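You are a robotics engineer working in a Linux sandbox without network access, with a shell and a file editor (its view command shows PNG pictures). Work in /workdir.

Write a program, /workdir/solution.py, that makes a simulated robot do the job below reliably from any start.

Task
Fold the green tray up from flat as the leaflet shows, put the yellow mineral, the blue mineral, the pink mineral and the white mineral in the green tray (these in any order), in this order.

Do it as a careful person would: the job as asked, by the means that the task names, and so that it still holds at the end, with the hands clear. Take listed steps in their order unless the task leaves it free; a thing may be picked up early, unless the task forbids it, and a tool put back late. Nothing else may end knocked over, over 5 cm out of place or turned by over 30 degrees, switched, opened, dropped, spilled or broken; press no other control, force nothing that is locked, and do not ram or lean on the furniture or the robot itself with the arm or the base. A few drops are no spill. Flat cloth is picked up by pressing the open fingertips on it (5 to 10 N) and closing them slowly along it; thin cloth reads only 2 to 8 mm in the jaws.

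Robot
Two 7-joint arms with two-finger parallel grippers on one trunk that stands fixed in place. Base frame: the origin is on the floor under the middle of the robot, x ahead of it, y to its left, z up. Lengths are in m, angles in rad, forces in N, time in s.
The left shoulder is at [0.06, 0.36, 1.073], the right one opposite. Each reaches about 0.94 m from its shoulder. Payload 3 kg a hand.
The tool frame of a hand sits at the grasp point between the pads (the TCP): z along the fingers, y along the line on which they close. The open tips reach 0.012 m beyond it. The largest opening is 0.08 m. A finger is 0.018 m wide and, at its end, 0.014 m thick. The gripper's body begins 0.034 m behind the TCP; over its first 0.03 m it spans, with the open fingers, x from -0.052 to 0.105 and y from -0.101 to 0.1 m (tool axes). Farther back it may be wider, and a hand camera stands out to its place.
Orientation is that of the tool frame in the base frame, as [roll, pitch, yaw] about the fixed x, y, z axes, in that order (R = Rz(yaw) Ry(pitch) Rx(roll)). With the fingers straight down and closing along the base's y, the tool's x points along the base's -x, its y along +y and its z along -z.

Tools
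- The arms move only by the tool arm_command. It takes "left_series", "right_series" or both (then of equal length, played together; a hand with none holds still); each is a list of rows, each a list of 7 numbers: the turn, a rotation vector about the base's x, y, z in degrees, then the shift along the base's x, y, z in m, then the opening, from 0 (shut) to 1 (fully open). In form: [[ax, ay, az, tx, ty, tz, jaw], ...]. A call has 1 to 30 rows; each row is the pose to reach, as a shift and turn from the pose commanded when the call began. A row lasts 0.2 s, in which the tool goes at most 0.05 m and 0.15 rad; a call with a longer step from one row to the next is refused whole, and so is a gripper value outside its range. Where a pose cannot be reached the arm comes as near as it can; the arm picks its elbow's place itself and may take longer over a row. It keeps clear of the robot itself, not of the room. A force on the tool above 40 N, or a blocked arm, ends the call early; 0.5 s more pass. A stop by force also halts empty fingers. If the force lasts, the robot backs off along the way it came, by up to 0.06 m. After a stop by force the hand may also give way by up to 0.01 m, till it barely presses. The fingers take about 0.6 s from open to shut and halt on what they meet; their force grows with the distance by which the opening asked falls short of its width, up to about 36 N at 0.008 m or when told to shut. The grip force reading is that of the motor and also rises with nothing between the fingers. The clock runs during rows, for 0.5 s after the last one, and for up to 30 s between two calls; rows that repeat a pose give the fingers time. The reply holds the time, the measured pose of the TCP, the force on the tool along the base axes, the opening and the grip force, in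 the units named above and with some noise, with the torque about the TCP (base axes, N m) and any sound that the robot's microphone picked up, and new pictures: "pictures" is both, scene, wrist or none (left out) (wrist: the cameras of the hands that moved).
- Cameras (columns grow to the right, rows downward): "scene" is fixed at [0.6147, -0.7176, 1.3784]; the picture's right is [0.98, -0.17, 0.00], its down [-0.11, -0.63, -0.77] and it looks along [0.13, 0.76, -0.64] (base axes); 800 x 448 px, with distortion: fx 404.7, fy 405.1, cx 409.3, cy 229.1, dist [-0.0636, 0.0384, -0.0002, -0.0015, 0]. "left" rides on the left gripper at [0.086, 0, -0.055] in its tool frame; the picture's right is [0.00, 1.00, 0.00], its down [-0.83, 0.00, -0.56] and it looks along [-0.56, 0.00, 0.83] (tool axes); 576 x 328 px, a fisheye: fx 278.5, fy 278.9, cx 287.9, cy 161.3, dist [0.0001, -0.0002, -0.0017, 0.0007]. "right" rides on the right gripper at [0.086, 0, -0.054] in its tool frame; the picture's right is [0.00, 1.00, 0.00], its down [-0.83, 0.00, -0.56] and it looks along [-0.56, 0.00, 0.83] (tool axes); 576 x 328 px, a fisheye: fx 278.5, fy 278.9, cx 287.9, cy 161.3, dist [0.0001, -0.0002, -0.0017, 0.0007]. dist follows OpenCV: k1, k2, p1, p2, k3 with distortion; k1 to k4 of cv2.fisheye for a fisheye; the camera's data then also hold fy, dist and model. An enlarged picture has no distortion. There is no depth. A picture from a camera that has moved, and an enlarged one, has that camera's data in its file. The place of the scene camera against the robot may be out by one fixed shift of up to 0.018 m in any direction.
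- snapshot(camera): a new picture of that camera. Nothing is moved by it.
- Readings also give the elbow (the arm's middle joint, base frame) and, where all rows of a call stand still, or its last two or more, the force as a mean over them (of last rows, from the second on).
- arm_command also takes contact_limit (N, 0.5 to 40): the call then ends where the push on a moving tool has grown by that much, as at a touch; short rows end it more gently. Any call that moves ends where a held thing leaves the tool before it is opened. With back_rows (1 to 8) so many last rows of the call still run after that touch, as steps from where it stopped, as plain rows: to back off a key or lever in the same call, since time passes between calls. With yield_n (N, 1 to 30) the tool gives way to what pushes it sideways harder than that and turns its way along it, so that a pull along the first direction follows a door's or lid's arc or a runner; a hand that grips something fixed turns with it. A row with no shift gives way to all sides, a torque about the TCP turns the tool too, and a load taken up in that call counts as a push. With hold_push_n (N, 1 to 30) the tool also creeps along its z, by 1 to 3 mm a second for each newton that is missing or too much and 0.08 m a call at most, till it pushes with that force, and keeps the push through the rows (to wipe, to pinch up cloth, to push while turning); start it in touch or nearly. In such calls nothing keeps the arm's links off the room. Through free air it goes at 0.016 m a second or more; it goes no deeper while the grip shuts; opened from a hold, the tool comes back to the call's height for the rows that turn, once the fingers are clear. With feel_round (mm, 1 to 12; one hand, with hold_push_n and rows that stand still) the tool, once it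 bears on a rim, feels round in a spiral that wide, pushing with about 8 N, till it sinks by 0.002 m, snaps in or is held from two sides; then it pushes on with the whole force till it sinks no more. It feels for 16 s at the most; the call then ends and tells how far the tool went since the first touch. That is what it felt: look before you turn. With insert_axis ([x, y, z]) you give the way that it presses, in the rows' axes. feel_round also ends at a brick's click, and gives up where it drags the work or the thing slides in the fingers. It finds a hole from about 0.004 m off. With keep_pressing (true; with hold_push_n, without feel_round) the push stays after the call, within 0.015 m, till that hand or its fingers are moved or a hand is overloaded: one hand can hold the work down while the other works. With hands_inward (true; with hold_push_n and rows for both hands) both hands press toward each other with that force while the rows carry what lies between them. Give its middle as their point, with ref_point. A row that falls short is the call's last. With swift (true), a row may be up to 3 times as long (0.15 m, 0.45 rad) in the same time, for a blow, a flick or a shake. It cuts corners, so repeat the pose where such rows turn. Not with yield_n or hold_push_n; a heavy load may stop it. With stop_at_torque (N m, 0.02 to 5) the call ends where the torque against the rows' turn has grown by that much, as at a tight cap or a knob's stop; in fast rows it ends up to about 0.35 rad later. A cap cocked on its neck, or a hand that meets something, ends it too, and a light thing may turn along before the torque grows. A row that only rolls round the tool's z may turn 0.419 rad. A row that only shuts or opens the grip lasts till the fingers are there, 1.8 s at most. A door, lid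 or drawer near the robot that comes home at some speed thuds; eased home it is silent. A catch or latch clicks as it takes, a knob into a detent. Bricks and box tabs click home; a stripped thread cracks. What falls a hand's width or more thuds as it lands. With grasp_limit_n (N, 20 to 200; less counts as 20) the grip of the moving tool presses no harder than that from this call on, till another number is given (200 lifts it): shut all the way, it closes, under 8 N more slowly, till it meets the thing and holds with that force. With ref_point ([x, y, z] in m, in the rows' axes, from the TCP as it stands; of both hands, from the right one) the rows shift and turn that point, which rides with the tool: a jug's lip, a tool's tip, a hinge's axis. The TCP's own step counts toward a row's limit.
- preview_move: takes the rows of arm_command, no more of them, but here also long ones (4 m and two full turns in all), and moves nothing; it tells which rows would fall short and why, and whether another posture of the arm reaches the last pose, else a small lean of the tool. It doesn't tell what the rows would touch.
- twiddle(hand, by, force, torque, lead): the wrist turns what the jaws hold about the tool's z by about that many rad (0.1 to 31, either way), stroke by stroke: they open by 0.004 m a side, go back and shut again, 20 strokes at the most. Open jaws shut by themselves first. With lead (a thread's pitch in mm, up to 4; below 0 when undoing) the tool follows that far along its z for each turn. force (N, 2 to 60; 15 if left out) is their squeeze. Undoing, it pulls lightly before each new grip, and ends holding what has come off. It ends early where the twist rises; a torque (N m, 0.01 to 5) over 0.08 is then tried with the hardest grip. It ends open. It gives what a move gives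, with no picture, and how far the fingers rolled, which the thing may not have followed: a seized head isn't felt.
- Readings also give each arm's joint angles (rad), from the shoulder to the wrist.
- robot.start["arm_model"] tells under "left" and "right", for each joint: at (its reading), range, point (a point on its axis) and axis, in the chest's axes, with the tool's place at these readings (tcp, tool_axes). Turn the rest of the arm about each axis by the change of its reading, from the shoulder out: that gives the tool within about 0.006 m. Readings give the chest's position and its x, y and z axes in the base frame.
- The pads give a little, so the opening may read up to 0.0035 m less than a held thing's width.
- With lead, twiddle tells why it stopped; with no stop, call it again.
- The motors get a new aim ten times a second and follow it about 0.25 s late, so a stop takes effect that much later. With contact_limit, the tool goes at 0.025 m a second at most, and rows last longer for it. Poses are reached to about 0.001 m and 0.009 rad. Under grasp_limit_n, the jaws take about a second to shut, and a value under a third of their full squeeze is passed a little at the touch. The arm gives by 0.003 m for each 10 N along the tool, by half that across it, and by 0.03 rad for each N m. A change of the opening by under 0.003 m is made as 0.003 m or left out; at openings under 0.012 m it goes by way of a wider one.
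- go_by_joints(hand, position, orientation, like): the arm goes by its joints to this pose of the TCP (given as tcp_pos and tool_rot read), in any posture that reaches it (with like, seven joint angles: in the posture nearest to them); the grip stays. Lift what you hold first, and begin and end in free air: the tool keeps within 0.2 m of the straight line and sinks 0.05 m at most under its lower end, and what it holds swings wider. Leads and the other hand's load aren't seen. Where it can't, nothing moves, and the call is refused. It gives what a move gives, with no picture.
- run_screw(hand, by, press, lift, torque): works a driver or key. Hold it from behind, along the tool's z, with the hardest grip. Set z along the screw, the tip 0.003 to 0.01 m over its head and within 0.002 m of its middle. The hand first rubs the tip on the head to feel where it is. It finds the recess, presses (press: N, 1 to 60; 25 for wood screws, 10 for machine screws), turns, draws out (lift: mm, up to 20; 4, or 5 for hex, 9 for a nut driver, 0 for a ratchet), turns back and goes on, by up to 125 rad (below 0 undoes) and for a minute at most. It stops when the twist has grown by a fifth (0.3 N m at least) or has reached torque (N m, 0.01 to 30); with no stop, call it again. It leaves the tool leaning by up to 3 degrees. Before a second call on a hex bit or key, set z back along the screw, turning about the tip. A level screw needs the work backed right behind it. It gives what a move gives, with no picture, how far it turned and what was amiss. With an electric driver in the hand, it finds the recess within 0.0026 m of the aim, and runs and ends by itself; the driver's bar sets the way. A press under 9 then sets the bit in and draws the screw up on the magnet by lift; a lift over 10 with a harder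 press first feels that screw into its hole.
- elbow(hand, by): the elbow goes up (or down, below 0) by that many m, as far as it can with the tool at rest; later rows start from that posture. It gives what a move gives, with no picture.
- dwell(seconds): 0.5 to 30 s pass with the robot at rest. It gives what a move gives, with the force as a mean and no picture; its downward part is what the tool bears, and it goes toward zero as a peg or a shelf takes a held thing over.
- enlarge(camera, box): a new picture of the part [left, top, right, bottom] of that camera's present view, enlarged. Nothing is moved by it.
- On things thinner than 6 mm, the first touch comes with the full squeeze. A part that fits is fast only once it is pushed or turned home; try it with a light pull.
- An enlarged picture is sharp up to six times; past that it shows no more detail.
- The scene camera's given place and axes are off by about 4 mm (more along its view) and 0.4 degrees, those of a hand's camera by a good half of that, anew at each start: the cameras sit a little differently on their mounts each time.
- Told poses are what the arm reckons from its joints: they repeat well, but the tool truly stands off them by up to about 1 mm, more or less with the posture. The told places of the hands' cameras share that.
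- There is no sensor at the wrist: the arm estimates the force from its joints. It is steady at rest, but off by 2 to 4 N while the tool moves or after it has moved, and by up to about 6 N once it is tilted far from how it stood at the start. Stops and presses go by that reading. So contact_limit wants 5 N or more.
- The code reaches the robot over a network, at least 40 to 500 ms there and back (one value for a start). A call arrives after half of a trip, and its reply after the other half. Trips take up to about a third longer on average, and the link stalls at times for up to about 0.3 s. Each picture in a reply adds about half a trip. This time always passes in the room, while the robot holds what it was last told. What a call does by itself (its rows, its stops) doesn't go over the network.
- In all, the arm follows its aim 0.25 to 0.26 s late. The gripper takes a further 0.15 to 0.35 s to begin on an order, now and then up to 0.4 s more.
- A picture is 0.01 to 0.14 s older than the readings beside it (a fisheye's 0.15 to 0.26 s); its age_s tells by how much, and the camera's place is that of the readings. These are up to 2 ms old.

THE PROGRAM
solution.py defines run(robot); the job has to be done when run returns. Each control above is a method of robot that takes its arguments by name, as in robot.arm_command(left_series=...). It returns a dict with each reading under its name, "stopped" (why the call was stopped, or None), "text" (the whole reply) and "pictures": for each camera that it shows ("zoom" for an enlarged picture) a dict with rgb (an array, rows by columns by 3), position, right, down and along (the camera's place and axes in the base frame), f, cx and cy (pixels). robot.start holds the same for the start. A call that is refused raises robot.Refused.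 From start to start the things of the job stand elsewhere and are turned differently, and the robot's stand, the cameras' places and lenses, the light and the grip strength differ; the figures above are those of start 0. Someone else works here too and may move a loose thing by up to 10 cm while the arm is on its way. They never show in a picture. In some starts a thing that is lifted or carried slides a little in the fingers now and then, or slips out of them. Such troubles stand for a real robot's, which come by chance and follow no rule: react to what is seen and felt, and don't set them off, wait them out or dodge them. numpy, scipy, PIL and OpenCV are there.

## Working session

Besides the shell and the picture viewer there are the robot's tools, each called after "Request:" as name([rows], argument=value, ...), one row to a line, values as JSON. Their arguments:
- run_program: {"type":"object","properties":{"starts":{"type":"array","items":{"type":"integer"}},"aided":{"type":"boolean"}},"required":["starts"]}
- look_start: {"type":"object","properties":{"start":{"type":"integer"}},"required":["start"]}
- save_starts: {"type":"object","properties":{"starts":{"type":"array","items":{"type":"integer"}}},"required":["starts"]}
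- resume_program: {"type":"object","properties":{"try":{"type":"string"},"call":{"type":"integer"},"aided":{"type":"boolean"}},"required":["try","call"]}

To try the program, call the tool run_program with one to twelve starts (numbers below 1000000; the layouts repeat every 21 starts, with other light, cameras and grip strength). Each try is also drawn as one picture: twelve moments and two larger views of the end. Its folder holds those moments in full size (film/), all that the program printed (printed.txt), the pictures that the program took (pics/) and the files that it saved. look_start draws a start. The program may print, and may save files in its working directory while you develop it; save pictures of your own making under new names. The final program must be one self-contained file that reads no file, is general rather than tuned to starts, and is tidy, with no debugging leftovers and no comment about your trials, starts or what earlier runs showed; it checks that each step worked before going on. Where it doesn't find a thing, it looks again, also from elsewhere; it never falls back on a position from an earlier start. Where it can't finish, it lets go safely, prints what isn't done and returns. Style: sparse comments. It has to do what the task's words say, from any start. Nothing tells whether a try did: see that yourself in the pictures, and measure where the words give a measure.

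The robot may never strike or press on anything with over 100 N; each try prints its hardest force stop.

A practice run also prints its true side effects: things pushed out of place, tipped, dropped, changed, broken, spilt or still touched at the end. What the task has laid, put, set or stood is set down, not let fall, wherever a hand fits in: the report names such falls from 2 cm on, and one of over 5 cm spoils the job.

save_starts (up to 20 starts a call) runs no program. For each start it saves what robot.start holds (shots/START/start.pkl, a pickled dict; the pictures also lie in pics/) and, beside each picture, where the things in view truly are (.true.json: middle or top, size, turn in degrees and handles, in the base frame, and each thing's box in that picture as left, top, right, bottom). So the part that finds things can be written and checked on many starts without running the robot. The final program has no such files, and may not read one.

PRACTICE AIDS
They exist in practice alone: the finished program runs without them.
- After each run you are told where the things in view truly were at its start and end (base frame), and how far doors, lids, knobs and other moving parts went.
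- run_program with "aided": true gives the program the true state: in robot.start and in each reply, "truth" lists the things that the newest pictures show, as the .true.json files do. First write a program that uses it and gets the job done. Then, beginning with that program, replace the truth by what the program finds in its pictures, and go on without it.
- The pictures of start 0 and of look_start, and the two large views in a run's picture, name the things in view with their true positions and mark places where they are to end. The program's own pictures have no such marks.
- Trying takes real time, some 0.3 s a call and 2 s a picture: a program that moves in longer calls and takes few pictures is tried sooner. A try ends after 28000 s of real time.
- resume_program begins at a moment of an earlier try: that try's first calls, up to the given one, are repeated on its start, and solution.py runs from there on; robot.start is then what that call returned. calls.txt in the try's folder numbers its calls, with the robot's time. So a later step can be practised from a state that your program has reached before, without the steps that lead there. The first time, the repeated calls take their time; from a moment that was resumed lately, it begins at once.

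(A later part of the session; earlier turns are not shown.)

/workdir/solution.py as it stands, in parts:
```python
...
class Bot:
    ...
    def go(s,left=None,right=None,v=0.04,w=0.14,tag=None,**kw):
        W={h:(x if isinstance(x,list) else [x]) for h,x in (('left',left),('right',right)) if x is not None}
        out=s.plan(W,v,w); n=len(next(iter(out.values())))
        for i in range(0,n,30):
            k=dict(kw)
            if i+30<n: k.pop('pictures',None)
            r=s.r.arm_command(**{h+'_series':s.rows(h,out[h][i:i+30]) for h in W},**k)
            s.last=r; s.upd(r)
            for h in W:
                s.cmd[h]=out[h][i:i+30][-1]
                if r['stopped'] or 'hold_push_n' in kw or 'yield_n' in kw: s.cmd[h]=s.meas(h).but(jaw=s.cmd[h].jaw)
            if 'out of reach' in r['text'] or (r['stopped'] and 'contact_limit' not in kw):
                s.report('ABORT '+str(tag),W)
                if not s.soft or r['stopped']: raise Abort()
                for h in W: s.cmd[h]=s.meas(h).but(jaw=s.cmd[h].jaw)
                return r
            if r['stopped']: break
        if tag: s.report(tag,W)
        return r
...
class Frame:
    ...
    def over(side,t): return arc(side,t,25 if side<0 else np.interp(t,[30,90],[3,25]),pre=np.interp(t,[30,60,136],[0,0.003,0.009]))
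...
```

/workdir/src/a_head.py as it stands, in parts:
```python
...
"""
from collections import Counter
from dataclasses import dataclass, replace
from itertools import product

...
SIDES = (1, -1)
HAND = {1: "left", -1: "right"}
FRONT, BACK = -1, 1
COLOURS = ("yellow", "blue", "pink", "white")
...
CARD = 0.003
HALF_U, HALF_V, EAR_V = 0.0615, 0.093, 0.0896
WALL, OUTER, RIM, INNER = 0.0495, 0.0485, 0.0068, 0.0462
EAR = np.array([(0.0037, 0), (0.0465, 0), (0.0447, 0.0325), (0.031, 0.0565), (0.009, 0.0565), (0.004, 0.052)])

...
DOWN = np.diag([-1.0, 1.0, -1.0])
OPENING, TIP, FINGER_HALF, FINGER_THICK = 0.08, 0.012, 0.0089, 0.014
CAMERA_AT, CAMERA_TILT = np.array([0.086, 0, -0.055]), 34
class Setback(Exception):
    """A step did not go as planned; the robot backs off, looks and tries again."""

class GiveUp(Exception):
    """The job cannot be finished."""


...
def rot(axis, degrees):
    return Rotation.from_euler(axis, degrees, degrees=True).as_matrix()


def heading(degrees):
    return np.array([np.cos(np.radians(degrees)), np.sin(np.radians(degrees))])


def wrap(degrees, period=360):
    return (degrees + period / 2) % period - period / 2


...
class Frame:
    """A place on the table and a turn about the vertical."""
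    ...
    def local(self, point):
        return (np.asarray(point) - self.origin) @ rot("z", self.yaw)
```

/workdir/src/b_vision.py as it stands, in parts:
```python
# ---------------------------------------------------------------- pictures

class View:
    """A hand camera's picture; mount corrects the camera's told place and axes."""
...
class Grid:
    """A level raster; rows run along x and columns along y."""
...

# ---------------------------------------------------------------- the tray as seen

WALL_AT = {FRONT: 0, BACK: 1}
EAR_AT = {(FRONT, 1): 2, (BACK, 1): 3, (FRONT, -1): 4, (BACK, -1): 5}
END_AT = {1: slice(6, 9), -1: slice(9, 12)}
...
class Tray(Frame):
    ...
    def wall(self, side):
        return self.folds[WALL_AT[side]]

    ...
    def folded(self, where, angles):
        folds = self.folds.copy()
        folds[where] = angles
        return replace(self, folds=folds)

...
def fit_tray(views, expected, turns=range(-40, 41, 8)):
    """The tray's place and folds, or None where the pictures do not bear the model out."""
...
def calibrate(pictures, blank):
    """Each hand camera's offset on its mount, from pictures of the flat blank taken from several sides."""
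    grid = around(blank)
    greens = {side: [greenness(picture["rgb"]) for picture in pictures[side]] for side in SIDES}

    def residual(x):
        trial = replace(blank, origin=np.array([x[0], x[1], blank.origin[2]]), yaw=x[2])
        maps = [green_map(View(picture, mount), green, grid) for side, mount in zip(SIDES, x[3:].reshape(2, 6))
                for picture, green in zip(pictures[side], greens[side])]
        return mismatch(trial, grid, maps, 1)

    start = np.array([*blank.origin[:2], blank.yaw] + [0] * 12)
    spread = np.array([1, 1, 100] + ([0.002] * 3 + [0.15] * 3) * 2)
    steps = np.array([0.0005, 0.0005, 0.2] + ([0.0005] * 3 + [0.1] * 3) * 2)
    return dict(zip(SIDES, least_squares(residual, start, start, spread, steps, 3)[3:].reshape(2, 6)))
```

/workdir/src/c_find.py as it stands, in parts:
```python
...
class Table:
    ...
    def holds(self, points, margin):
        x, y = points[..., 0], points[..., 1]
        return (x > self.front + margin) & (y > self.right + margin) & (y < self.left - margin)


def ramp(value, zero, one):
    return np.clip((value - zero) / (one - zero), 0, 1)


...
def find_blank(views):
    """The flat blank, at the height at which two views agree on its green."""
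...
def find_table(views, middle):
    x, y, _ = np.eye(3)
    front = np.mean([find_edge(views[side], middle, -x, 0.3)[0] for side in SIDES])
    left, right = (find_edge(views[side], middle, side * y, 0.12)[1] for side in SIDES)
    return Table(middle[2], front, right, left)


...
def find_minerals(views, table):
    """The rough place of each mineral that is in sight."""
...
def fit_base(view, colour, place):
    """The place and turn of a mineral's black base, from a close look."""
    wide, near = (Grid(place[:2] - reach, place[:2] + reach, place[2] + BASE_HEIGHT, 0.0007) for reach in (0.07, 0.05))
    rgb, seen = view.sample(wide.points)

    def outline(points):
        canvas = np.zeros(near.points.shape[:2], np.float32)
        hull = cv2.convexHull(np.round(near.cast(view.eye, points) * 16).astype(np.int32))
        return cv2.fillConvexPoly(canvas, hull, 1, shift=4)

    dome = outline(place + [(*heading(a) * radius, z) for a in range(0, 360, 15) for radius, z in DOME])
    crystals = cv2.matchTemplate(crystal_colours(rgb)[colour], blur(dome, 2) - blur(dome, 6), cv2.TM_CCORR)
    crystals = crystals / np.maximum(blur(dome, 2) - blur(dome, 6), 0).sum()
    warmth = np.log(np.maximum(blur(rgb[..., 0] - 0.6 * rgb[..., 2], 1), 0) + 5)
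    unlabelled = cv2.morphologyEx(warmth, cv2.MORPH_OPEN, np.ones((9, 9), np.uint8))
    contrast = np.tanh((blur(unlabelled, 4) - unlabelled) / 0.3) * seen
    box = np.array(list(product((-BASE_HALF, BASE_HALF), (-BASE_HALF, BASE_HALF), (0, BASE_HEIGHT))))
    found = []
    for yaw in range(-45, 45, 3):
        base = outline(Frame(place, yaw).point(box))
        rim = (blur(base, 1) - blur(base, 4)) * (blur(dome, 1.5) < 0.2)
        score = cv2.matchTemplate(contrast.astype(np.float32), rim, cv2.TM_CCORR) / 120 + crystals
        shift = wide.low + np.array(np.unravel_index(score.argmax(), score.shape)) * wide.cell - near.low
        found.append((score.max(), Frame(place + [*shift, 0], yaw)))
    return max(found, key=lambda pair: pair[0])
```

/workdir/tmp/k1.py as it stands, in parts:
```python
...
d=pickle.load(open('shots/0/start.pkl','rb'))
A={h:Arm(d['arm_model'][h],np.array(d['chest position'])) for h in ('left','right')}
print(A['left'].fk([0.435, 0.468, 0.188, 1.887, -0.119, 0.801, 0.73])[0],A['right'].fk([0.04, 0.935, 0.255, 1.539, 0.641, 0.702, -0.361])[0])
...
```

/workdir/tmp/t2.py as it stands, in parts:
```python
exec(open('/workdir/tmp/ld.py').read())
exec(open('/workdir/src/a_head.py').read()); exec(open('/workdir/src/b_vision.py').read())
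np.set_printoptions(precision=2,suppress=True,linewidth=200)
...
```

View /workdir/tmp/m1.png

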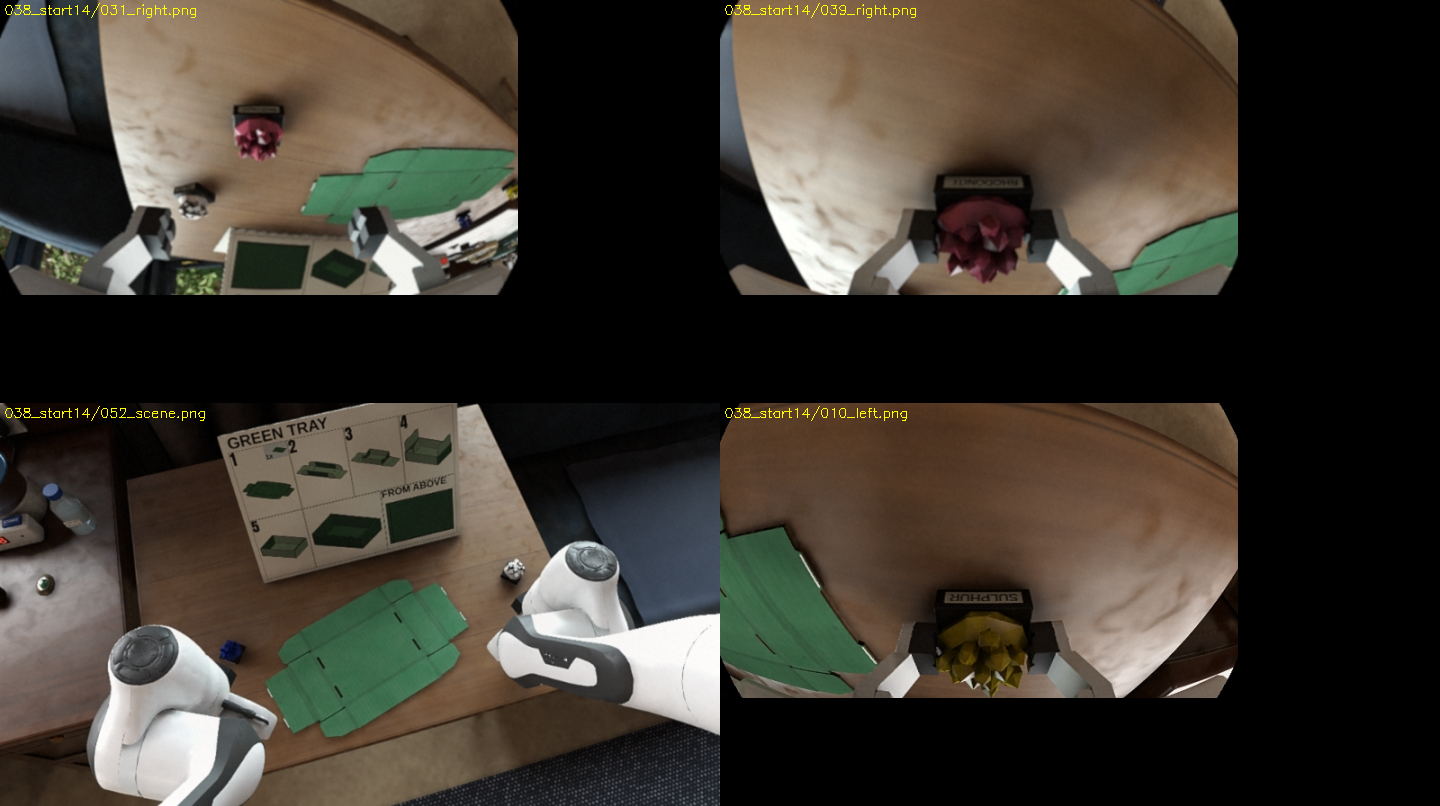

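```bash
cd /workdir; cat > src/d_arms.py <<'E'
# ---------------------------------------------------------------- the arms

@dataclass(frozen=True)
class Pose:
    """Where a TCP is, the tool's axes, and the gap between the jaws."""
    place: np.ndarray
    axes: np.ndarray
    gap: float

    def shifted(self, shift):
        return replace(self, place=self.place + shift)

    def raised(self, height):
        return self.shifted((0, 0, height))

    def backed(self, distance):
        return self.shifted(-distance * self.axes[:, 2])

    def opened(self, gap):
        return replace(self, gap=gap)

    def turn_to(self, other):
        return Rotation.from_matrix(other.axes @ self.axes.T).as_rotvec()

    def toward(self, other, share):
        return Pose(self.place + share * (other.place - self.place),
                    Rotation.from_rotvec(share * self.turn_to(other)).as_matrix() @ self.axes,
                    self.gap + share * (other.gap - self.gap))

    def row_to(self, other):
        row = [*np.degrees(self.turn_to(other)), *(other.place - self.place), np.clip(other.gap / OPENING, 0, 1)]
        return [float(number) for number in row]


def leaning(azimuth, lean=0):
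    """Tool axes with the fingers down and tilted toward an azimuth, the camera trailing."""
    return rot("z", azimuth) @ rot("y", -lean) @ DOWN


def hand_at(frame, point, axes, gap, part=(0, 0, TIP)):
    """The pose that brings a part of the hand to a point of the frame."""
    axes = rot("z", frame.yaw) @ axes
    return Pose(frame.point(point) - axes @ part, axes, gap)


def camera_at(eye, azimuth, pitch):
    axes = leaning(azimuth, 90 - CAMERA_TILT - pitch)
    return Pose(np.asarray(eye) - axes @ CAMERA_AT, axes, OPENING)


class Arms:
    """Moves both hands through poses, and remembers what each was last told."""

    def __init__(self, robot):
        self.robot, self.reading, self.clicks = robot, robot.start, 0
        self.aim = {side: self.pose(side) for side in SIDES}
        self.shoulder = {side: np.add(robot.start["arm_model"][HAND[side]]["point"][0], robot.start["chest position"])
                         for side in SIDES}

    def pose(self, side):
        axes = Rotation.from_euler("xyz", self.reading[f"{HAND[side]}_tool_rot"]).as_matrix()
        return Pose(np.array(self.reading[f"{HAND[side]}_tcp_pos"]), axes, self.gap(side))

    def gap(self, side):
        return self.reading[f"{HAND[side]}_finger_gap"]

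    def push(self, side):
        """How hard the hand presses downward."""
        return self.reading[f"{HAND[side]}_wrist_force"][2]

    def stretch(self, side, points):
        """The level distance from the shoulder."""
        return np.linalg.norm((points - self.shoulder[side])[..., :2], axis=-1)

    def wait(self, seconds):
        self.reading = self.robot.dwell(seconds=seconds)
        self.clicks += self.heard_clicks()

    def heard_clicks(self):
        return sum(line.count("click") for line in self.reading["text"].splitlines() if line.startswith("heard"))

    def rows(self, routes, step, turn):
        """The routes cut into rows, as many for one hand as for the other."""
        last = {side: self.aim[side] for side in routes}
        for poses in zip(*routes.values()):
            goal = dict(zip(routes, poses))
            count = max(max(np.linalg.norm(goal[side].place - last[side].place) / step,
                            np.linalg.norm(last[side].turn_to(goal[side])) / turn) for side in routes)
            count = max(1, int(np.ceil(count - 1e-6)))
            for row in range(1, count + 1):
                yield {side: last[side].toward(goal[side], row / count) for side in routes}
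            last = goal

    def move(self, routes, step=0.04, turn=0.14, pictures="none", **options):
        """Follow a list of poses with each hand given; True if a contact_limit ended the move."""
        rows = list(self.rows(routes, step, turn))
        while rows:
            part, rows = rows[:30], rows[30:]
            series = {f"{HAND[side]}_series": [self.aim[side].row_to(row[side]) for row in part] for side in routes}
            self.reading = self.robot.arm_command(**series, pictures="none" if rows else pictures, **options)
            self.clicks += self.heard_clicks()
            self.aim.update(part[-1])
            stopped = self.reading["stopped"]
            if stopped or "out of reach" in self.reading["text"]:
                self.settle(routes)
                if not stopped:
                    raise Setback("a pose was out of reach")
                if "left the tool" in stopped:
                    raise LostHold("what the hand held got away")
                if "contact_limit" not in options:
                    raise Setback("a hand met something")
                return True
        return False

    def travel(self, routes, **options):
        """A move that ends at rest in free air, where the readings put the aims right."""
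        self.move({side: poses + poses[-1:] for side, poses in routes.items()}, **options)
        self.settle(routes)

    def settle(self, sides):
        for side in sides:
            self.aim[side] = self.pose(side).opened(self.aim[side].gap)

    def grip(self, side, gap):
        """Set the jaws where the hand stands; the gap that they reach."""
        self.move({side: [self.aim[side].opened(gap)] * 3})
        return self.gap(side)

    def picture(self, side):
        return self.reading["pictures"][HAND[side]]


E
cat > src/e_fold.py <<'E'
# ---------------------------------------------------------------- folding
# Card springs back, so each crease is bent far past square and held there.

TOE = (-FINGER_HALF, 0, TIP)
HOVER = 0.13
LIFT_V = -0.04


def standing(tray, u, v, azimuth, lean, gap):
    """Open fingertips stood on the flat card."""
    return hand_at(tray, (u, v, CARD), leaning(azimuth, lean), gap, (FINGER_HALF * (lean > 0), 0, TIP))


def hold_down(arms, side, pose, depth):
    arms.travel({side: [pose.raised(0.06), pose.raised(0.012)]}, step=0.016)
    arms.move({side: [pose.raised(-depth)]}, step=0.004)
    if arms.push(side) < 4 or arms.pose(side).place[2] > pose.place[2] + 0.008:
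        raise Setback("the hand does not hold the card flat")


def under_flap(angle, lean, length, reach):
    """Where the toe goes for the finger to bear on a flap's free edge: outward from the hinge, and up."""
    edge = length * heading(angle) + CARD / 2 * ((0, 1) - heading(angle + 90))
    return edge - reach * heading(max(angle, 90 - lean))


def lifting(tray, side, angle, lean, hinge=HALF_U, length=WALL, extra=0):
    """A shut hand that holds a long wall at an angle; extra makes up for the give of card and arm."""
    reach = np.interp(angle, (0, 50, 120), (0.026 if side == FRONT else 0.011, 0.011, 0.009))
    out, z = under_flap(angle, lean, length, reach)
    cos, sin = heading(angle)
    point = (side * (hinge + out - extra * sin), LIFT_V, z + extra * min(cos, 0))
    return hand_at(tray, point, leaning(90 + 90 * side, lean), 0.008, TOE)


def outward(tray, side, distance):
    return np.array([*heading(tray.yaw), 0]) * side * distance


def drag(arms, tray, goal):
    """One stroke with the fingertips on the blank; it follows them about two thirds of the way."""
    shift = goal.origin - tray.origin
    shift = shift * min(1, 0.06 / np.linalg.norm(shift))
    after = replace(tray, origin=tray.origin + shift, yaw=tray.yaw + np.clip(goal.yaw - tray.yaw, -20, 20))
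    spot = np.clip(-tray.local(after.origin) / 2, -0.03, 0.03)
    while arms.stretch(-1, tray.point(spot)) > 0.76 and spot[0] > -0.05:
        spot[0] -= 0.005
    start = standing(tray, *spot[:2], 0, 0, 0.056)
    end = Pose(start.place + 1.55 * (after.point(spot) - tray.point(spot)),
               rot("z", 1.7 * (after.yaw - tray.yaw)) @ start.axes, start.gap)
    arms.travel({-1: [start.raised(HOVER)]})
    hold_down(arms, -1, start, 0.004)
    arms.move({-1: [end.raised(-0.004), end.raised(0.02)]}, step=0.012, turn=0.1)
    return after


def crease_back_wall(arms, tray):
    """Pin the back wall and tip the rest of the blank up by the front wall, which overhangs the table."""
    def tipped(angle):
        return lifting(tray, FRONT, angle, np.interp(angle, (10, 45), (25, 42)), -HALF_U, 2 * HALF_U + WALL)

    pin, clear = standing(tray, 0.089, LIFT_V, 180, 8, 0.056), tipped(0).shifted(outward(tray, FRONT, 0.03))
    arms.travel({-1: [pin.raised(HOVER)], 1: [clear.raised(HOVER)]})
    hold_down(arms, -1, pin, 0.008)
    arms.travel({1: [clear.raised(0.05), clear]}, step=0.016)
    arms.move({1: [tipped(angle) for angle in (*range(0, 56, 5), 58, 58)]}, step=0.012)
    arms.wait(8)
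    arms.move({1: [tipped(angle) for angle in range(55, -1, -5)] + [clear]}, step=0.02)
    arms.move({-1: [pin.raised(0.017), pin.raised(0.05).shifted(outward(tray, FRONT, 0.03))]}, step=0.01)
    return tray.folded(WALL_AT[BACK], 28)


def raise_wall(arms, tray, side):
    """One hand holds the floor while the other, from under a long wall, folds it over."""
    def at(angle):
        lean = 25 if side == FRONT else np.interp(angle, (30, 90), (3, 25))
        return lifting(tray, side, angle, lean, extra=np.interp(angle, (30, 60, 136), (0, 0.003, 0.009)))

    def holding(u, lean):
        return standing(tray, -side * u, -0.005, 90 - 90 * side, lean, 0.056)

    worker, holder = -side, side
    first = int(max(tray.wall(side) - 5, 0 if side == FRONT else 20))
    fresh = side == FRONT and first < 20
    hold = holding(0.015, 5) if fresh else holding(0.035, 8) if side == FRONT else holding(0.03, 5)
    clear = at(first).shifted(outward(tray, side, 0.03 if side == FRONT else 0.015))
    arms.travel({worker: [clear.raised(HOVER)], holder: [hold.raised(HOVER)]})
    hold_down(arms, holder, hold, 0.01)
    arms.travel({worker: [clear.raised(0.05), clear]}, step=0.016)
    if fresh:
        # The first bend needs the holder near the crease, the rest needs it out of the way.
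        arms.move({worker: [at(angle) for angle in (*range(0, 71, 5), 60, 45, 30, 20)]}, step=0.008)
        arms.move({holder: [hold.raised(0.012)]}, step=0.01)
        first, hold = 20, holding(0.035, 8)
        arms.move({holder: [hold.raised(0.012), hold.raised(-0.01)]}, step=0.005)
    arms.move({worker: [at(angle) for angle in (*range(first, 136, 5), 136, 136)]}, step=0.008)
    arms.wait(10)
    arms.move({worker: [lifting(tray, side, angle, 25) for angle in range(130, 59, -10)]}, step=0.01)
    arms.move({hand: [arms.aim[hand].raised(0.06)] for hand in SIDES}, step=0.02)
    return tray.folded(WALL_AT[side], 81)


def pinching(tray, v, azimuth, gap):
    """Jaws either side of the upper part of the front wall."""
    cos, sin = heading(tray.wall(FRONT))
    point = (-HALF_U - 0.038 * cos, v, CARD / 2 + 0.038 * sin)
    return hand_at(tray, point, rot("y", tray.wall(FRONT) - 90) @ leaning(azimuth), gap, (0, 0, 0))


def pinch(arms, side, pose):
    arms.travel({side: [pose.backed(0.07), pose.backed(0.03)]})
    arms.move({side: [pose]}, step=0.012)
    if not 0.001 < arms.grip(side, 0) < 0.007:
        raise Setback("the jaws missed the wall")


def unpinch(arms, side, pose):
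    arms.grip(side, pose.gap)
    arms.move({side: [pose.backed(0.07)]}, step=0.02)


def carry(arms, tray, goal):
    after = replace(tray, origin=goal.origin, yaw=goal.yaw)
    start, end = (pinching(place, 0, -90, 0.032) for place in (tray, after))
    arms.travel({1: [start.backed(HOVER)]})
    pinch(arms, 1, start)
    arms.move({1: [start.opened(0).raised(0.012), end.opened(0).raised(0.012)]}, step=0.012, turn=0.08)
    arms.move({1: [end.opened(0)]}, step=0.005)
    unpinch(arms, 1, end)
    return after


def fold_ears(arms, tray, end, sides):
    """Swing the ears at one end in, with the other hand holding the floor."""
    def at(side, angle, clearance=0, z=0.026):
        c, s = heading(tray.wall(side))
        up, inward, along = np.array([side * c, 0, s]), np.array([-side * s, 0, c]), np.array([0, end, 0])
        cos, sin = heading(angle)
        ear, outside = cos * along + sin * inward, sin * along - cos * inward
        stand_off = CARD / 2 + 0.013 * abs(outside[0]) + FINGER_HALF * abs(outside[1]) + clearance
        point = np.array([side * HALF_U, end * EAR_V, 0]) + 0.03 * up + 0.034 * ear + stand_off * outside
        return hand_at(tray, (*point[:2], z), leaning(-90 * end, 12), 0)

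    hold = standing(tray, 0, -end * 0.045, 90 * end, 0, 0.068)
    arms.travel({end: [at(sides[0], 0, 0.012, HOVER)], -end: [hold.raised(HOVER).shifted((0, -end * 0.06, 0))]})
    hold_down(arms, -end, hold, 0.009)
    for side in sides:
        first = int(max(tray.ear(side, end) - 15, 0))
        arms.travel({end: [at(side, first, 0.012, 0.09)]})
        arms.move({end: [at(side, first, 0.012)]}, step=0.016)
        arms.move({end: [at(side, angle) for angle in (*range(first, 150, 5), 150)]}, step=0.008)
        arms.wait(10)
        arms.move({end: [at(side, angle) for angle in range(140, 59, -20)] + [at(side, 60, 0, 0.09)]}, step=0.015)
    arms.move({-end: [hold.raised(0.06)]}, step=0.02)
    return tray.folded([EAR_AT[side, end] for side in sides], 88)


def crease_end(arms, tray, end):
    """Lift the tray, slip a finger under an end flap, and set the tray down so that the flap stays up."""
    def at(angle, rise=0, away=0):
        out, z = under_flap(angle, 20, OUTER + RIM + INNER - np.interp(angle, (0, 30), (0, 0.002)), 0.016)
        return hand_at(tray, (0, end * (HALF_V + out + away), z + rise), leaning(-90 * end, 20), 0, TOE)

    lift, shares = 0.035, np.linspace(0, 1, 8)[1:]
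    grip = pinching(tray, -end * 0.02, 90 * end, 0.032)
    shut = grip.opened(0)
    arms.travel({end: [at(0, HOVER, 0.025)], -end: [grip.backed(0.1)]})
    pinch(arms, -end, grip)
    arms.move({-end: [shut.raised(lift)], end: [at(0, 0.06, 0.025)]}, step=0.015)
    arms.move({end: [at(0, lift, 0.02), at(0, lift)]}, step=0.01)
    arms.move({-end: [shut.raised(lift - (lift + 0.002) * share) for share in shares],
               end: [at(30 * share, lift * (1 - share)) for share in shares]}, step=0.01)
    arms.move({end: [at(angle) for angle in range(35, 76, 5)]}, step=0.01)
    arms.wait(5)
    arms.move({end: [at(angle) for angle in range(65, 14, -10)] + [at(15, 0.01, 0.02), at(15, 0.1, 0.02)]}, step=0.02)
    unpinch(arms, -end, grip)
    return tray.folded(END_AT[end], (35, 8, 1))


def forking(tray, end, v, z, lean, gap):
    """Jaws that close along the tray, with the inner jaw's tip at v and z."""
    return hand_at(tray, (0, end * v, z), rot("x", -end * lean) @ DOWN, gap, (0, -end * gap / 2, TIP))


def roll_end(arms, tray, end):
    """Take an end flap between the open jaws and roll it up, over the ears and down inside."""
    def at(outer, inner, lean):
        """The inner jaw on the inner wall, given the slopes of the outer and the inner wall."""
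        point = ((HALF_V, CARD / 2) + 0.048 * heading(outer) + 0.006 * heading((outer + inner) / 2)
                 + 0.031 * heading(inner) + CARD / 2 * heading(inner - 90))
        return forking(tray, end, *(point + 0.012 * heading(-lean) * ramp(inner + lean, 180, 150)), lean, 0.04)

    start = forking(tray, end, 0.205, 0.035, 5, 0.04)
    hold = standing(tray, 0, -end * 0.055, 90 * end, 0, 0.068)
    aside = hold.raised(HOVER).shifted((0, -end * 0.095, 0))
    arms.travel({end: [start.raised(0.1)], -end: [hold.raised(HOVER)]})
    hold_down(arms, -end, hold, 0.006)
    arms.travel({end: [start]}, step=0.016)
    for stage in ((25, 40, 5), (45, 65, 5), (65, 92, 10), (80, 115, 20), (88, 135, 25), (91, 155, 25),
                  (91, 175, 25), (91, 190, 22)):
        arms.move({end: [at(*stage)]}, step=0.008)
    arms.move({-end: [hold.raised(0.06), aside]}, step=0.02)
    for z, lean, gap in ((0.036, 12, 0.036), (0.026, 3, 0.032)):
        tuck(arms, tray, end, z, gap, lean)
    return latch_end(arms, tray, end)


def tuck(arms, tray, end, z, gap, lean=0):
    """Straddle an end wall with the outer jaw against it; the card shifting in the jaws does no harm."""
    width = max(gap, 0.011)
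    pose = forking(tray, end, HALF_V + CARD / 2 - width * heading(lean)[0], z, lean, width).opened(gap)
    with suppress(LostHold):
        arms.move({end: [pose] * 3}, step=0.004)


def latch_end(arms, tray, end):
    """Close the jaws on the rolled end, then press its rim with the palm till both tabs click home."""
    for z, gap in ((0.022, 0.025), (0.012, 0.025), (0.012, 0.018), (0.012, 0.0125), (0.003, 0.0125), (-0.001, 0.0125)):
        tuck(arms, tray, end, z, gap)
    for gap in (0, 0.014, 0, 0.014):
        tuck(arms, tray, end, -0.001, gap)
    tuck(arms, tray, end, 0.02, 0.02)
    arms.move({end: [arms.aim[end].opened(0.035)] * 2 + [arms.aim[end].opened(0.035).raised(0.06)]}, step=0.02)
    return tray.folded(END_AT[end], 90)


E
cat > src/f_minerals.py <<'E'
# ---------------------------------------------------------------- handling minerals

EASY_REACH = 0.785
GRIP_HEIGHT, CARRY_HEIGHT = 0.0055, 0.065

# Places in the tray: the middle pair, then the ends, where the jaws lie across the tray.
PLACES = ((0.027, 0), (-0.027, 0), (0, 0.05), (0, -0.05))


def gripping(arms, side, place, azimuth):
    """Open jaws either side of a mineral's base; toward a far one the hand leans, and takes its near part."""
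    stretch = arms.stretch(side, place)
    lean = np.interp(stretch, (EASY_REACH, 0.82, 0.845, 0.865), (0, 10, 18, 21))
    short = np.interp(stretch, (0.84, 0.865), (0, 0.007))
    height = GRIP_HEIGHT + lean / 21 * 0.001
    return hand_at(Frame(place, azimuth), (-short, 0, height), leaning(0, lean), 0.066)


def pick_up(arms, side, base, azimuth):
    """Grip a mineral and lift it; how the hand stood against it."""
    grip = gripping(arms, side, base.origin, azimuth)
    arms.travel({side: [grip.raised(0.05)]}, step=0.02)
    if arms.move({side: [grip]}, step=0.005, contact_limit=10):
        raise Setback("a finger came down on something")
    if not 0.028 < arms.grip(side, 0) < 0.056:
        raise Setback("the jaws missed it")
    arms.move({side: [grip.opened(0).raised(CARRY_HEIGHT)]}, step=0.012)
    return grip.opened(0)


def lower(arms, side, pose):
    """Carry the held mineral over and down; True if it then stands at the height of pose."""
    arms.travel({side: [replace(pose, place=np.array([*pose.place[:2], arms.aim[side].place[2]]))]},
                step=0.025, turn=0.12)
    if arms.gap(side) < 0.025:
        raise LostHold("it slipped out")
    arms.move({side: [pose.raised(-0.001)]}, step=0.005, contact_limit=7)
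    return arms.pose(side).place[2] < pose.place[2] + 0.012


def release(arms, side):
    arms.grip(side, arms.gap(side) + 0.012)
    arms.move({side: [arms.aim[side].raised(0.07)]}, step=0.015)


def move_mineral(arms, side, base, azimuth, goal):
    """Stand a mineral at the goal, or back where it was if something is in the way there."""
    grip = pick_up(arms, side, base, azimuth)
    turn = rot("z", goal.yaw - azimuth)
    there = Pose(goal.origin + turn @ (grip.place - base.origin), turn @ grip.axes, 0)
    stands = lower(arms, side, there)
    if not stands:
        arms.move({side: [replace(there, place=np.array([*there.place[:2], grip.place[2] + CARRY_HEIGHT]))]}, step=0.012)
        lower(arms, side, grip)
    release(arms, side)
    if not stands:
        raise Setback("something was in the way")


E
cat > src/g_job.py <<'E'
# ---------------------------------------------------------------- the job

# Boxes in the tray frame (u from, u to, half of v) that card and hands need to themselves.
BLANK_ROOM = ((-0.112, 0.112, 0.147), (-0.064, 0.064, 0.196))
WALL_ROOM = ((0, 0.23, 0.12),)
END_ROOM = ((-0.12, 0.12, 0.21), (-0.05, 0.05, 0.34))

# Shifts of both cameras, for further looks.
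VANTAGES = ((0, 0), (0.12, 0), (0.1, 0.1), (-0.08, -0.08))


def distance_to(points, frame, boxes):
    u, v, _ = np.moveaxis(frame.local(points), -1, 0)
    return np.min([np.hypot(np.maximum(np.maximum(low - u, u - high), 0), np.maximum(abs(v) - half, 0))
                   for low, high, half in boxes], axis=0)


def between(start, end):
    return [Frame(start.origin + share * (end.origin - start.origin), start.yaw + share * (end.yaw - start.yaw))
            for share in np.linspace(0, 1, 8)]


def is_near(frame, goal, distance, turn):
    return np.linalg.norm(frame.origin - goal.origin) < distance and abs(frame.yaw - goal.yaw) < turn


class Job:
    """Looks, does the first thing that is not yet done, and looks again."""

    def __init__(self, robot):
        self.arms = Arms(robot)
        self.mounts = dict.fromkeys(SIDES, np.zeros(6))
        self.table = self.tray = None
        self.views, self.minerals = [], {}
        self.clicks, self.attempts = Counter(), Counter()

    # Looking

    def view(self, side):
        return View(self.arms.picture(side), self.mounts[side])

    def survey(self, vantage):
        """Both hands go up and look down on the table."""
        arms, (ahead, apart) = self.arms, vantage
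        routes = {}
        for side in SIDES:
            eye = (0.51 + ahead, -0.03 + side * (0.21 + apart), arms.shoulder[side][2] + 0.05)
            end = camera_at(eye, 0, 65)
            routes[side] = [arms.aim[side].raised(np.clip(end.place[2] - 0.15 - arms.aim[side].place[2], 0, 0.1)), end]
        arms.travel(routes, pictures="wrist")
        return {side: self.view(side) for side in SIDES}

    def look(self, expected):
        """Find the tray and all four minerals, from other vantages too if need be."""
        self.views, tray, minerals = [], None, {}
        for vantage in VANTAGES:
            views = list(self.survey(vantage).values())
            self.views += views
            tray = tray or fit_tray(views, expected)
            minerals = {**find_minerals(views, self.table), **minerals}
            if tray and len(minerals) == len(COLOURS):
                self.tray, self.minerals = tray, minerals
                return
        lost = [f"the {colour} mineral" for colour in COLOURS if colour not in minerals] + ["the tray"] * (not tray)
        raise GiveUp(f"cannot find {' or '.join(lost)}")

    def feel_height(self, blank):
        """The table's height, from a touch on the blank."""
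        pose = standing(blank, -0.02, 0, 0, 0, 0.056)
        self.arms.travel({-1: [pose.raised(HOVER)]})
        self.arms.travel({-1: [pose.raised(0.02)]}, step=0.012)
        if not self.arms.move({-1: [pose.raised(-0.025)]}, step=0.002, contact_limit=6):
            raise Setback("the blank is not where it was seen")
        height = self.arms.pose(-1).place[2] - TIP - CARD
        self.arms.move({-1: [pose.raised(0.05)]}, step=0.02)
        return height

    def get_bearings(self, vantage):
        """Measure the table, and each camera against the blank."""
        rough = find_blank(list(self.survey(vantage).values()))
        if rough is None:
            raise Setback("the blank is not to be seen")
        rough = replace(rough, origin=np.array([*rough.origin[:2], self.feel_height(rough)]))
        views = self.survey(vantage)
        blank = fit_tray(list(views.values()), rough)
        if blank is None or not is_near(blank, rough, 0.02, 10):
            raise Setback("the blank has moved")
        pictures = {side: [views[side].picture] for side in SIDES}
        for side in SIDES:
            for azimuth, distance in ((-80 * side, 0.33), (20 * side, 0.27)):
                eye = blank.origin + distance * np.array([*heading(azimuth) * -heading(64)[0], heading(64)[1]])
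                self.arms.travel({side: [camera_at(eye, azimuth, 64)], -side: [camera_at(views[-side].eye, 0, 65)]},
                                 pictures="wrist")
                pictures[side].append(self.arms.picture(side))
        self.mounts = calibrate(pictures, blank)
        self.table = find_table({side: View(pictures[side][0], self.mounts[side]) for side in SIDES}, blank.origin)
        return blank

    # Where the work is done

    def station(self, depth, offset, yaw):
        middle = np.clip((self.table.left + self.table.right) / 2, -0.06, 0.06)
        return Frame(np.array([self.table.front + depth, middle + offset, self.table.top]), yaw)

    def edge_station(self):
        """Here a corner of the front wall overhangs the table, and the arms are side by side across the blank."""
        return self.station(0.068, 0.026, -46)

    def bench_station(self):
        return self.station(0.1, 0, 0)

    def walls_stand(self):
        tray = self.tray
        return min(tray.wall(FRONT), tray.wall(BACK)) > 70 or max(tray.end(end)[0] for end in SIDES) > 20

    def room(self, points):
        """How far points are from all that the rest of the folding will sweep."""
        tray, edge, bench = self.tray, self.edge_station(), self.bench_station()
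        if self.walls_stand():
            stages = [(frame, BLANK_ROOM) for frame in between(tray, bench)] + [(bench, END_ROOM)]
        else:
            stages = [(frame, BLANK_ROOM) for frame in between(tray, edge) + between(edge, bench)]
            stages += [(edge, WALL_ROOM), (bench, END_ROOM)]
        return np.min([distance_to(points, frame, boxes) for frame, boxes in stages], axis=0)

    # Minerals

    def hand_for(self, place):
        return min(SIDES, key=lambda side: self.arms.stretch(side, place))

    def others(self, colour):
        return np.array([place for other, place in self.minerals.items() if other != colour])

    def in_tray(self, colour):
        u, v, _ = self.tray.local(self.minerals[colour])
        return abs(u) < HALF_U - 0.01 and abs(v) < HALF_V - 0.015

    def is_far(self, colour):
        return self.arms.stretch(self.hand_for(self.minerals[colour]), self.minerals[colour]) > EASY_REACH + 0.005

    def take_aim(self, colour):
        """Look at a mineral from just above it; the hand, its base, and the best way to turn the jaws."""
        place = self.minerals[colour]
        side = self.hand_for(place)
        for _ in range(3):
            above = gripping(self.arms, side, place, 0).opened(OPENING).raised(0.085)
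            self.arms.travel({side: [above.raised(0.04), above]}, pictures="wrist")
            seen = find_minerals([self.view(side)], self.table).get(colour)
            if seen is None or np.linalg.norm(seen - place) > 0.13:
                break
            if np.linalg.norm(seen - place) < 0.03:
                base = fit_base(self.view(side), colour, seen)
                return side, base, self.jaw_azimuth(colour, side, base)
            place = seen
        raise Setback("it is not where it was seen")

    def jaw_azimuth(self, colour, side, base):
        """Square to the base if there is room for the fingers; far out, the hand must keep clear of the leaflet."""
        def cost(azimuth):
            fingers = Frame(base.origin, azimuth).point([(0, 0.043, 0), (0, -0.043, 0)])
            free = np.linalg.norm(fingers[:, None] - self.others(colour), axis=2).min() - 0.02
            free = min(free, distance_to(fingers, self.tray, ((-0.065, 0.065, 0.097),)).min())
            far = base.origin[0] > self.table.front + 0.24
            return (3000 * max(0.022 - free, 0) + abs(wrap(azimuth - base.yaw, 90))
                    + 0.05 * abs(azimuth) + 2 * far * max(abs(azimuth) - 25, 0))

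        return min(np.arange(-90, 91, 2.0), key=cost)

    def park(self, colour):
        """Stand a mineral on bare table, in easy reach and out of the way."""
        side, base, azimuth = self.take_aim(colour)
        table = self.table
        grid = Grid((table.front, table.right), (table.front + 0.29, table.left), table.top, 0.005)
        apart = np.linalg.norm(grid.points[:, :, None] - self.others(colour), axis=3).min(axis=2)
        stretch = self.arms.stretch(side, grid.points)
        score = np.minimum(np.minimum(self.room(grid.points) - 0.03, apart - 0.06), 0.025)
        score -= 0.02 * np.linalg.norm(grid.points - base.origin, axis=2)
        score[~table.holds(grid.points, 0.04) | (stretch > EASY_REACH - 0.015) | (grid.points[..., 1] * side < -0.1)] = -1
        best = np.unravel_index(score.argmax(), score.shape)
        if score[best] < -0.01:
            raise GiveUp(f"there is no free place for the {colour} mineral")
        move_mineral(self.arms, side, base, azimuth, Frame(grid.points[best], 0))
        return self.tray

    def stow(self, colour):
        """Stand a mineral on a free place in the tray."""
        side, base, azimuth = self.take_aim(colour)
        tray = self.tray
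        places = [np.array([u, side * v, CARD]) for u, v in PLACES]
        apart = [np.linalg.norm((tray.point(place) - self.others(colour))[:, :2], axis=1).min() for place in places]
        place = places[int(np.argmax(np.minimum(apart, 0.035)))]
        move_mineral(self.arms, side, base, azimuth, Frame(tray.point(place), tray.yaw - 90 * side * (place[1] != 0)))
        return tray

    # Folding

    def close_end(self, end):
        before = self.arms.clicks
        try:
            return roll_end(self.arms, self.tray, end)
        finally:
            self.clicks[end] += self.arms.clicks - before

    def is_closed(self, end):
        outer, rim, inner = self.tray.end(end)
        return outer > 78 and outer + rim + inner > 250

    def folding_step(self):
        """The next step of the leaflet, as what is to be done and how; None once the tray stands."""
        arms, tray = self.arms, self.tray
        if not self.walls_stand():
            edge = self.edge_station()
            if max(tray.wall(FRONT), tray.wall(BACK)) < 12 and not is_near(tray, edge, 0.01, 6):
                return "slide the blank to the table's edge", lambda: drag(arms, tray, edge)
            if tray.wall(BACK) < 18:
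                return "crease the back wall", lambda: crease_back_wall(arms, tray)
            if tray.wall(FRONT) <= 70:
                return "raise the front wall", lambda: raise_wall(arms, tray, FRONT)
            return "raise the back wall", lambda: raise_wall(arms, tray, BACK)
        open_ends = [end for end in SIDES if not self.is_closed(end)]
        if open_ends and not is_near(tray, self.bench_station(), 0.03, 8):
            return "set the tray square on the table", lambda: carry(arms, tray, self.bench_station())
        for end in open_ends:
            sides = [side for side in (FRONT, BACK) if tray.ear(side, end) < 65]
            if sides and tray.end(end)[0] < 10:
                return f"fold the {HAND[end]} ears in", lambda: fold_ears(arms, tray, end, sides)
        for end in open_ends:
            if tray.end(end)[0] < 22:
                return f"crease the {HAND[end]} end", lambda: crease_end(arms, tray, end)
            return f"roll the {HAND[end]} end in", lambda: self.close_end(end)
        return None

    def next_step(self):
        folding = self.folding_step()
        for colour in sorted(COLOURS, key=lambda colour: not self.is_far(colour)):
            if self.is_far(colour) or folding and self.room(self.minerals[colour]) < 0.025:
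                return f"move the {colour} mineral aside", lambda: self.park(colour)
        if folding:
            return folding
        for colour in COLOURS:
            if not self.in_tray(colour):
                return f"put the {colour} mineral in the tray", lambda: self.stow(colour)
        return None

    def let_go(self):
        """Ease the jaws open and draw the fingers out the way they point."""
        arms = self.arms
        for side in SIDES:
            pose = arms.pose(side)
            if pose.place[2] < arms.shoulder[side][2] - 0.15:
                with suppress(Setback):
                    arms.grip(side, min(pose.gap + 0.015, OPENING))
                with suppress(Setback):
                    arms.move({side: [arms.aim[side].backed(0.06)]}, step=0.012)

    def begin(self):
        for vantage in VANTAGES:
            try:
                return self.look(self.get_bearings(vantage))
            except Setback as trouble:
                print(f"While getting its bearings: {trouble}.")
                self.let_go()
        raise GiveUp("cannot find the blank on the table")

    def work(self):
        self.begin()
        while step := self.next_step():
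            name, action = step
            self.attempts[name] += 1
            if self.attempts[name] > (12 if name.startswith("slide") else 4):
                raise GiveUp(f"cannot {name}")
            try:
                expected = action()
            except Setback as trouble:
                print(f"Trying to {name}: {trouble}.")
                expected = self.tray
                self.let_go()
            self.look(expected)


def run(robot):
    job = Job(robot)
    try:
        job.work()
        print("The tray is folded and holds all four minerals.")
    except (GiveUp, Setback, robot.Refused) as reason:
        job.let_go()
        print(f"Not done: {reason}.")
E
python3 - <<'E'
s=open('/workdir/src/a_head.py').read()
s=s.replace('from collections import Counter\n','from collections import Counter\nfrom contextlib import suppress\n')
s=s.replace('''class GiveUp(Exception):''','''class LostHold(Setback):
    """What was between the jaws has left them."""


class GiveUp(Exception):''')
s=s.replace("WALL, OUTER, RIM, INNER = 0.0495, 0.0485, 0.0068, 0.0462","WALL, OUTER, RIM, INNER = 0.0485, 0.0485, 0.0068, 0.0468")
s=s.replace("(0.031, 0.0565), (0.009, 0.0565)","(0.031, 0.057), (0.009, 0.057)")
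open('/workdir/src/a_head.py','w').write(s)
s=open('/workdir/src/c_find.py').read()
s=s.replace("found.append((score.max(), Frame(place + [*shift, 0], yaw)))\n    return max(found, key=lambda pair: pair[0])\n","found.append((score.max(), Frame(place + [*shift, 0], yaw)))\n    return max(found, key=lambda pair: pair[0])[1]\n\n\n")
open('/workdir/src/c_find.py','w').write(s)
s=open('/workdir/src/b_vision.py').read()
s=s.replace("([0.002] * 3 + [0.15] * 3) * 2)","([0.002, 0.002, 0.004] + [0.15] * 3) * 2)")
open('/workdir/src/b_vision.py','w').write(s)
E
cat > src/z_debug.py <<'E'


# ---- development logging (not part of the final program)
import pickle, time as _time, traceback
_LOG = open('log.txt', 'w'); _TR = {}; _POSES = []; _STEP = ['start']; _LOOKS = []
_FOLD = ['front wall', 'back wall', 'left front ear', 'left back ear', 'right front ear', 'right back ear', 'left outer wall', 'left wall top', 'left inner wall', 'right outer wall', 'right wall top', 'right inner wall']
def _log(*a): print(*a, file=_LOG); _LOG.flush()
def _upd(r):
    if r.get('truth'):
        for k in _FOLD: _TR.pop(k, None)
    for t in r.get('truth') or []: _TR[t['name'].replace('green tray', '').strip() or 'tray'] = t
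def _folds(): return ' '.join('%3.0f' % _TR[n]['now'] if n in _TR else '  -' for n in _FOLD)
class _Robot:
    def __init__(s, r): s.r = r; s.start = r.start; s.Refused = r.Refused; s.n = 0; _upd(r.start)
    def __getattr__(s, name):
        def call(**k):
            r = getattr(s.r, name)(**k); _upd(r); s.n += 1
            if 'time' in r and 'left_tcp_pos' in r:
                o = '    #%d t=%.0f %s' % (s.n, r['time'], name[:5])
                for h in ('left', 'right'):
                    if h + '_series' in k: o += ' %s%d z=%.1f F=%.0f,%.0f,%.0f g=%.1f' % (h[0].upper(), len(k[h + '_series']), r[h + '_tcp_pos'][2] * 1e3 - 752, *r[h + '_wrist_force'], r[h + '_finger_gap'] * 1e3)
                x = [l for l in r['text'].split('\n') if not l.startswith(('time', 'left_', 'right_', 'chest', 'left joints', 'right joints', 'picture'))]
                t = _TR.get('tray')
                _log(o, '|', _folds() if t else '', '@%.3f,%.3f,%.0f t%s' % (*t['centre'][:2], t['yaw'] + 90, t['tilt']) if t else '', ' / '.join(x)[:170])
            return r
        return call
_rows = Arms.rows
def _rows2(s, *a):
    for row in _rows(s, *a):
        j = _JOB[0]
        if j.tray is not None: _POSES.append((_STEP[0], j.tray.origin, j.tray.yaw, {k: (p.place, p.axes, p.gap) for k, p in row.items()}))
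        yield row
Arms.rows = _rows2
_look = Job.look
def _look2(s, expected):
    t0 = _time.process_time()
    try: _look(s, expected)
    finally: _LOOKS.append(dict(step=_STEP[0], call=s.arms.robot.n, expected=(expected.origin, expected.yaw, expected.folds), truth=dict(_TR), mounts=s.mounts, table=tuple(s.table.__dict__.values())))
    T = s.tray; t = _TR.get('tray')
    o = 'LOOK views=%d cpu=%.1f %.4f,%.4f,%.1f est %s' % (len(s.views), _time.process_time() - t0, *T.origin[:2], T.yaw, ' '.join('%3.0f' % a for a in T.folds))
    if t:
        o += '\n     err %.1f,%.1f,%.1f true %s' % (*((T.origin - t['centre'])[:2] * 1e3), wrap(T.yaw - t['yaw'] - 90, 180), _folds())
        o += '  ' + ' '.join('%s(%.3f,%.3f|%.0f t%s)' % (c[0], *s.minerals[c][:2], np.linalg.norm((s.minerals[c] - _TR[c + ' mineral']['centre'])[:2]) * 1e3, _TR[c + ' mineral']['tilt']) for c in COLOURS if c + ' mineral' in _TR)
    else: o += '  ' + ' '.join('%s(%.3f,%.3f)' % (c[0], *s.minerals[c][:2]) for c in COLOURS)
    _log(o)
Job.look = _look2
_next = Job.next_step
def _next2(s):
    if _STEP[0] == 'start': _log('TABLE', s.table, {k: np.round(v * [1e3, 1e3, 1e3, 1, 1, 1], 2).tolist() for k, v in s.mounts.items()})
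    r = _next(s); _STEP[0] = r[0] if r else 'done'; _log('STEP', _STEP[0], 'after call', s.arms.robot.n, dict(s.clicks))
    if r and any(r[0].startswith(x) for x in _STOP): raise GiveUp('debug stop')
    return r
Job.next_step = _next2
_aim = Job.take_aim
def _aim2(s, colour):
    side, base, az = _aim(s, colour); m = _TR.get(colour + ' mineral')
    _log('AIM', colour, side, np.round(base.origin, 4), base.yaw, az, *([np.round((base.origin - m['centre'])[:2] * 1e3, 1), wrap(base.yaw - m['yaw'], 90)] if m else []))
    return side, base, az
Job.take_aim = _aim2
_JOB = [None]; _init = Job.__init__
def _init2(s, robot): _init(s, robot); _JOB[0] = s
Job.__init__ = _init2
_STOP = []
_run = run
def run(robot):
    try: _run(_Robot(robot))
    except Exception: _log(traceback.format_exc()); raise
    finally: pickle.dump((_POSES, _LOOKS), open('dump.pkl', 'wb'))
E
cat > mk.sh <<'E'
#!/bin/bash
cd /workdir; cat src/[a-g]_*.py "$@" > solution.py; python3 -m py_compile solution.py && echo ok $(wc -l < solution.py)
E
sh mk.sh src/z_debug.py
```

```text
ok 1219
```

Request:
run_program(starts=[16], aided=true)

```text
start 16: the program ran to its end; ended at 307 s after 108 calls; force stops 2, the hardest at 40 N; side effects: none; picture: runs/040_start16/film.png
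truly, at the start (base frame, m): green tray middle [0.737, -0.031, 0.741], turned -95.0 degrees; yellow mineral middle [0.653, 0.224, 0.758], turned -118.0 degrees; green tray inside top [0.741, -0.031, 0.743], turned -95.0 degrees; blue mineral middle [0.816, 0.25, 0.759], turned -109.0 degrees; pink mineral middle [0.602, -0.316, 0.759], turned -114.0 degrees; white mineral middle [0.791, -0.348, 0.759], turned -101.0 degrees; green tray right front ear middle [0.642, -0.14, 0.741], turned to 0.0 degrees (shut 90.0, open 0.0); green tray left inner wall middle [0.752, 0.141, 0.741], turned to 0.0 degrees (shut 90.0, open 0.0); green tray left front ear middle [0.663, 0.093, 0.741], turned to 0.0 degrees (shut 90.0, open 0.0); green tray left wall top middle [0.749, 0.114, 0.741], turned to 0.0 degrees (shut 90.0, open 0.0); green tray left outer wall middle [0.747, 0.086, 0.741], turned to 0.0 degrees (shut 90.0, open 0.0); green tray right inner wall middle [0.722, -0.202, 0.741], turned to 0.0 degrees (shut 90.0, open 0.0); green tray right wall top middle [0.724, -0.175, 0.741], turned to 0.0 degrees (shut 90.0, open 0.0); green tray right outer wall middle [0.726, -0.148, 0.741], turned to 0.0 degrees (shut 90.0, open 0.0); green tray front wall middle [0.651, -0.023, 0.741], turned to 0.0 degrees (shut 90.0, open 0.0); green tray left back ear middle [0.831, 0.079, 0.741], turned to 0.0 degrees (shut 90.0, open 0.0)
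truly, at the end (base frame, m): green tray middle [0.609, -0.055, 0.741], turned -126.0 degrees; yellow mineral middle [0.718, 0.229, 0.758], turned -88.0 degrees; green tray inside top [0.612, -0.058, 0.743], turned -126.0 degrees; blue mineral middle [0.816, 0.25, 0.759], turned -109.0 degrees; pink mineral middle [0.719, -0.395, 0.759], turned -90.0 degrees; white mineral middle [0.791, -0.348, 0.759], turned -101.0 degrees; green tray left front ear middle [0.615, 0.084, 0.76], turned to -0.1 degrees (shut 90.0, open 0.0); green tray right back ear middle [0.608, -0.198, 0.749], turned to 0.1 degrees (shut 90.0, open 0.0); green tray right inner wall middle [0.509, -0.195, 0.742], turned to -0.0 degrees (shut 90.0, open 0.0); green tray right wall top middle [0.524, -0.173, 0.742], turned to -0.0 degrees (shut 90.0, open 0.0); green tray right outer wall middle [0.54, -0.151, 0.742], turned to 0.4 degrees (shut 90.0, open 0.0); green tray left inner wall middle [0.709, 0.084, 0.742], turned to -0.0 degrees (shut 90.0, open 0.0); green tray right front ear middle [0.479, -0.106, 0.76], turned to -0.0 degrees (shut 90.0, open 0.0); green tray left wall top middle [0.693, 0.063, 0.742], turned to -0.0 degrees (shut 90.0, open 0.0); green tray front wall middle [0.547, -0.011, 0.761], turned to 53.0 degrees (shut 90.0, open 0.0); green tray back wall middle [0.677, -0.104, 0.75], turned to 20.4 degrees (shut 90.0, open 0.0)
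truly, parts that move: green tray right front ear turns from 90 (shut) to 0 (open) degrees: 0 at the start, 0 to 0 on the way, -0 at the end; green tray left inner wall turns from 90 (shut) to 0 (open) degrees: 0 at the start, 0 to 0 on the way, -0 at the end; green tray left front ear turns from 90 (shut) to 0 (open) degrees: 0 at the start, -0.1 to 0 on the way, -0.1 at the end; green tray left wall top turns from 90 (shut) to 0 (open) degrees: 0 at the start, 0 to 0 on the way, -0 at the end; green tray left outer wall turns from 90 (shut) to 0 (open) degrees: 0 at the start, 0 to 1.3 on the way, 0.5 at the end; green tray right inner wall turns from 90 (shut) to 0 (open) degrees: 0 at the start, 0 to 0 on the way, -0 at the end; green tray right wall top turns from 90 (shut) to 0 (open) degrees: 0 at the start, 0 to 0 on the way, -0 at the end; green tray right outer wall turns from 90 (shut) to 0 (open) degrees: 0 at the start, 0 to 1.7 on the way, 0.4 at the end
Trying to slide the blank to the table's edge: a hand met something.
Trying to crease the back wall: a pose was out of reach.
Trying to raise the front wall: a pose was out of reach.
Trying to raise the front wall: a pose was out of reach.
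Trying to crease the back wall: a pose was out of reach.
Trying to raise the front wall: a pose was out of reach.
Trying to raise the front wall: a pose was out of reach.
Not done: cannot raise the front wall.
```

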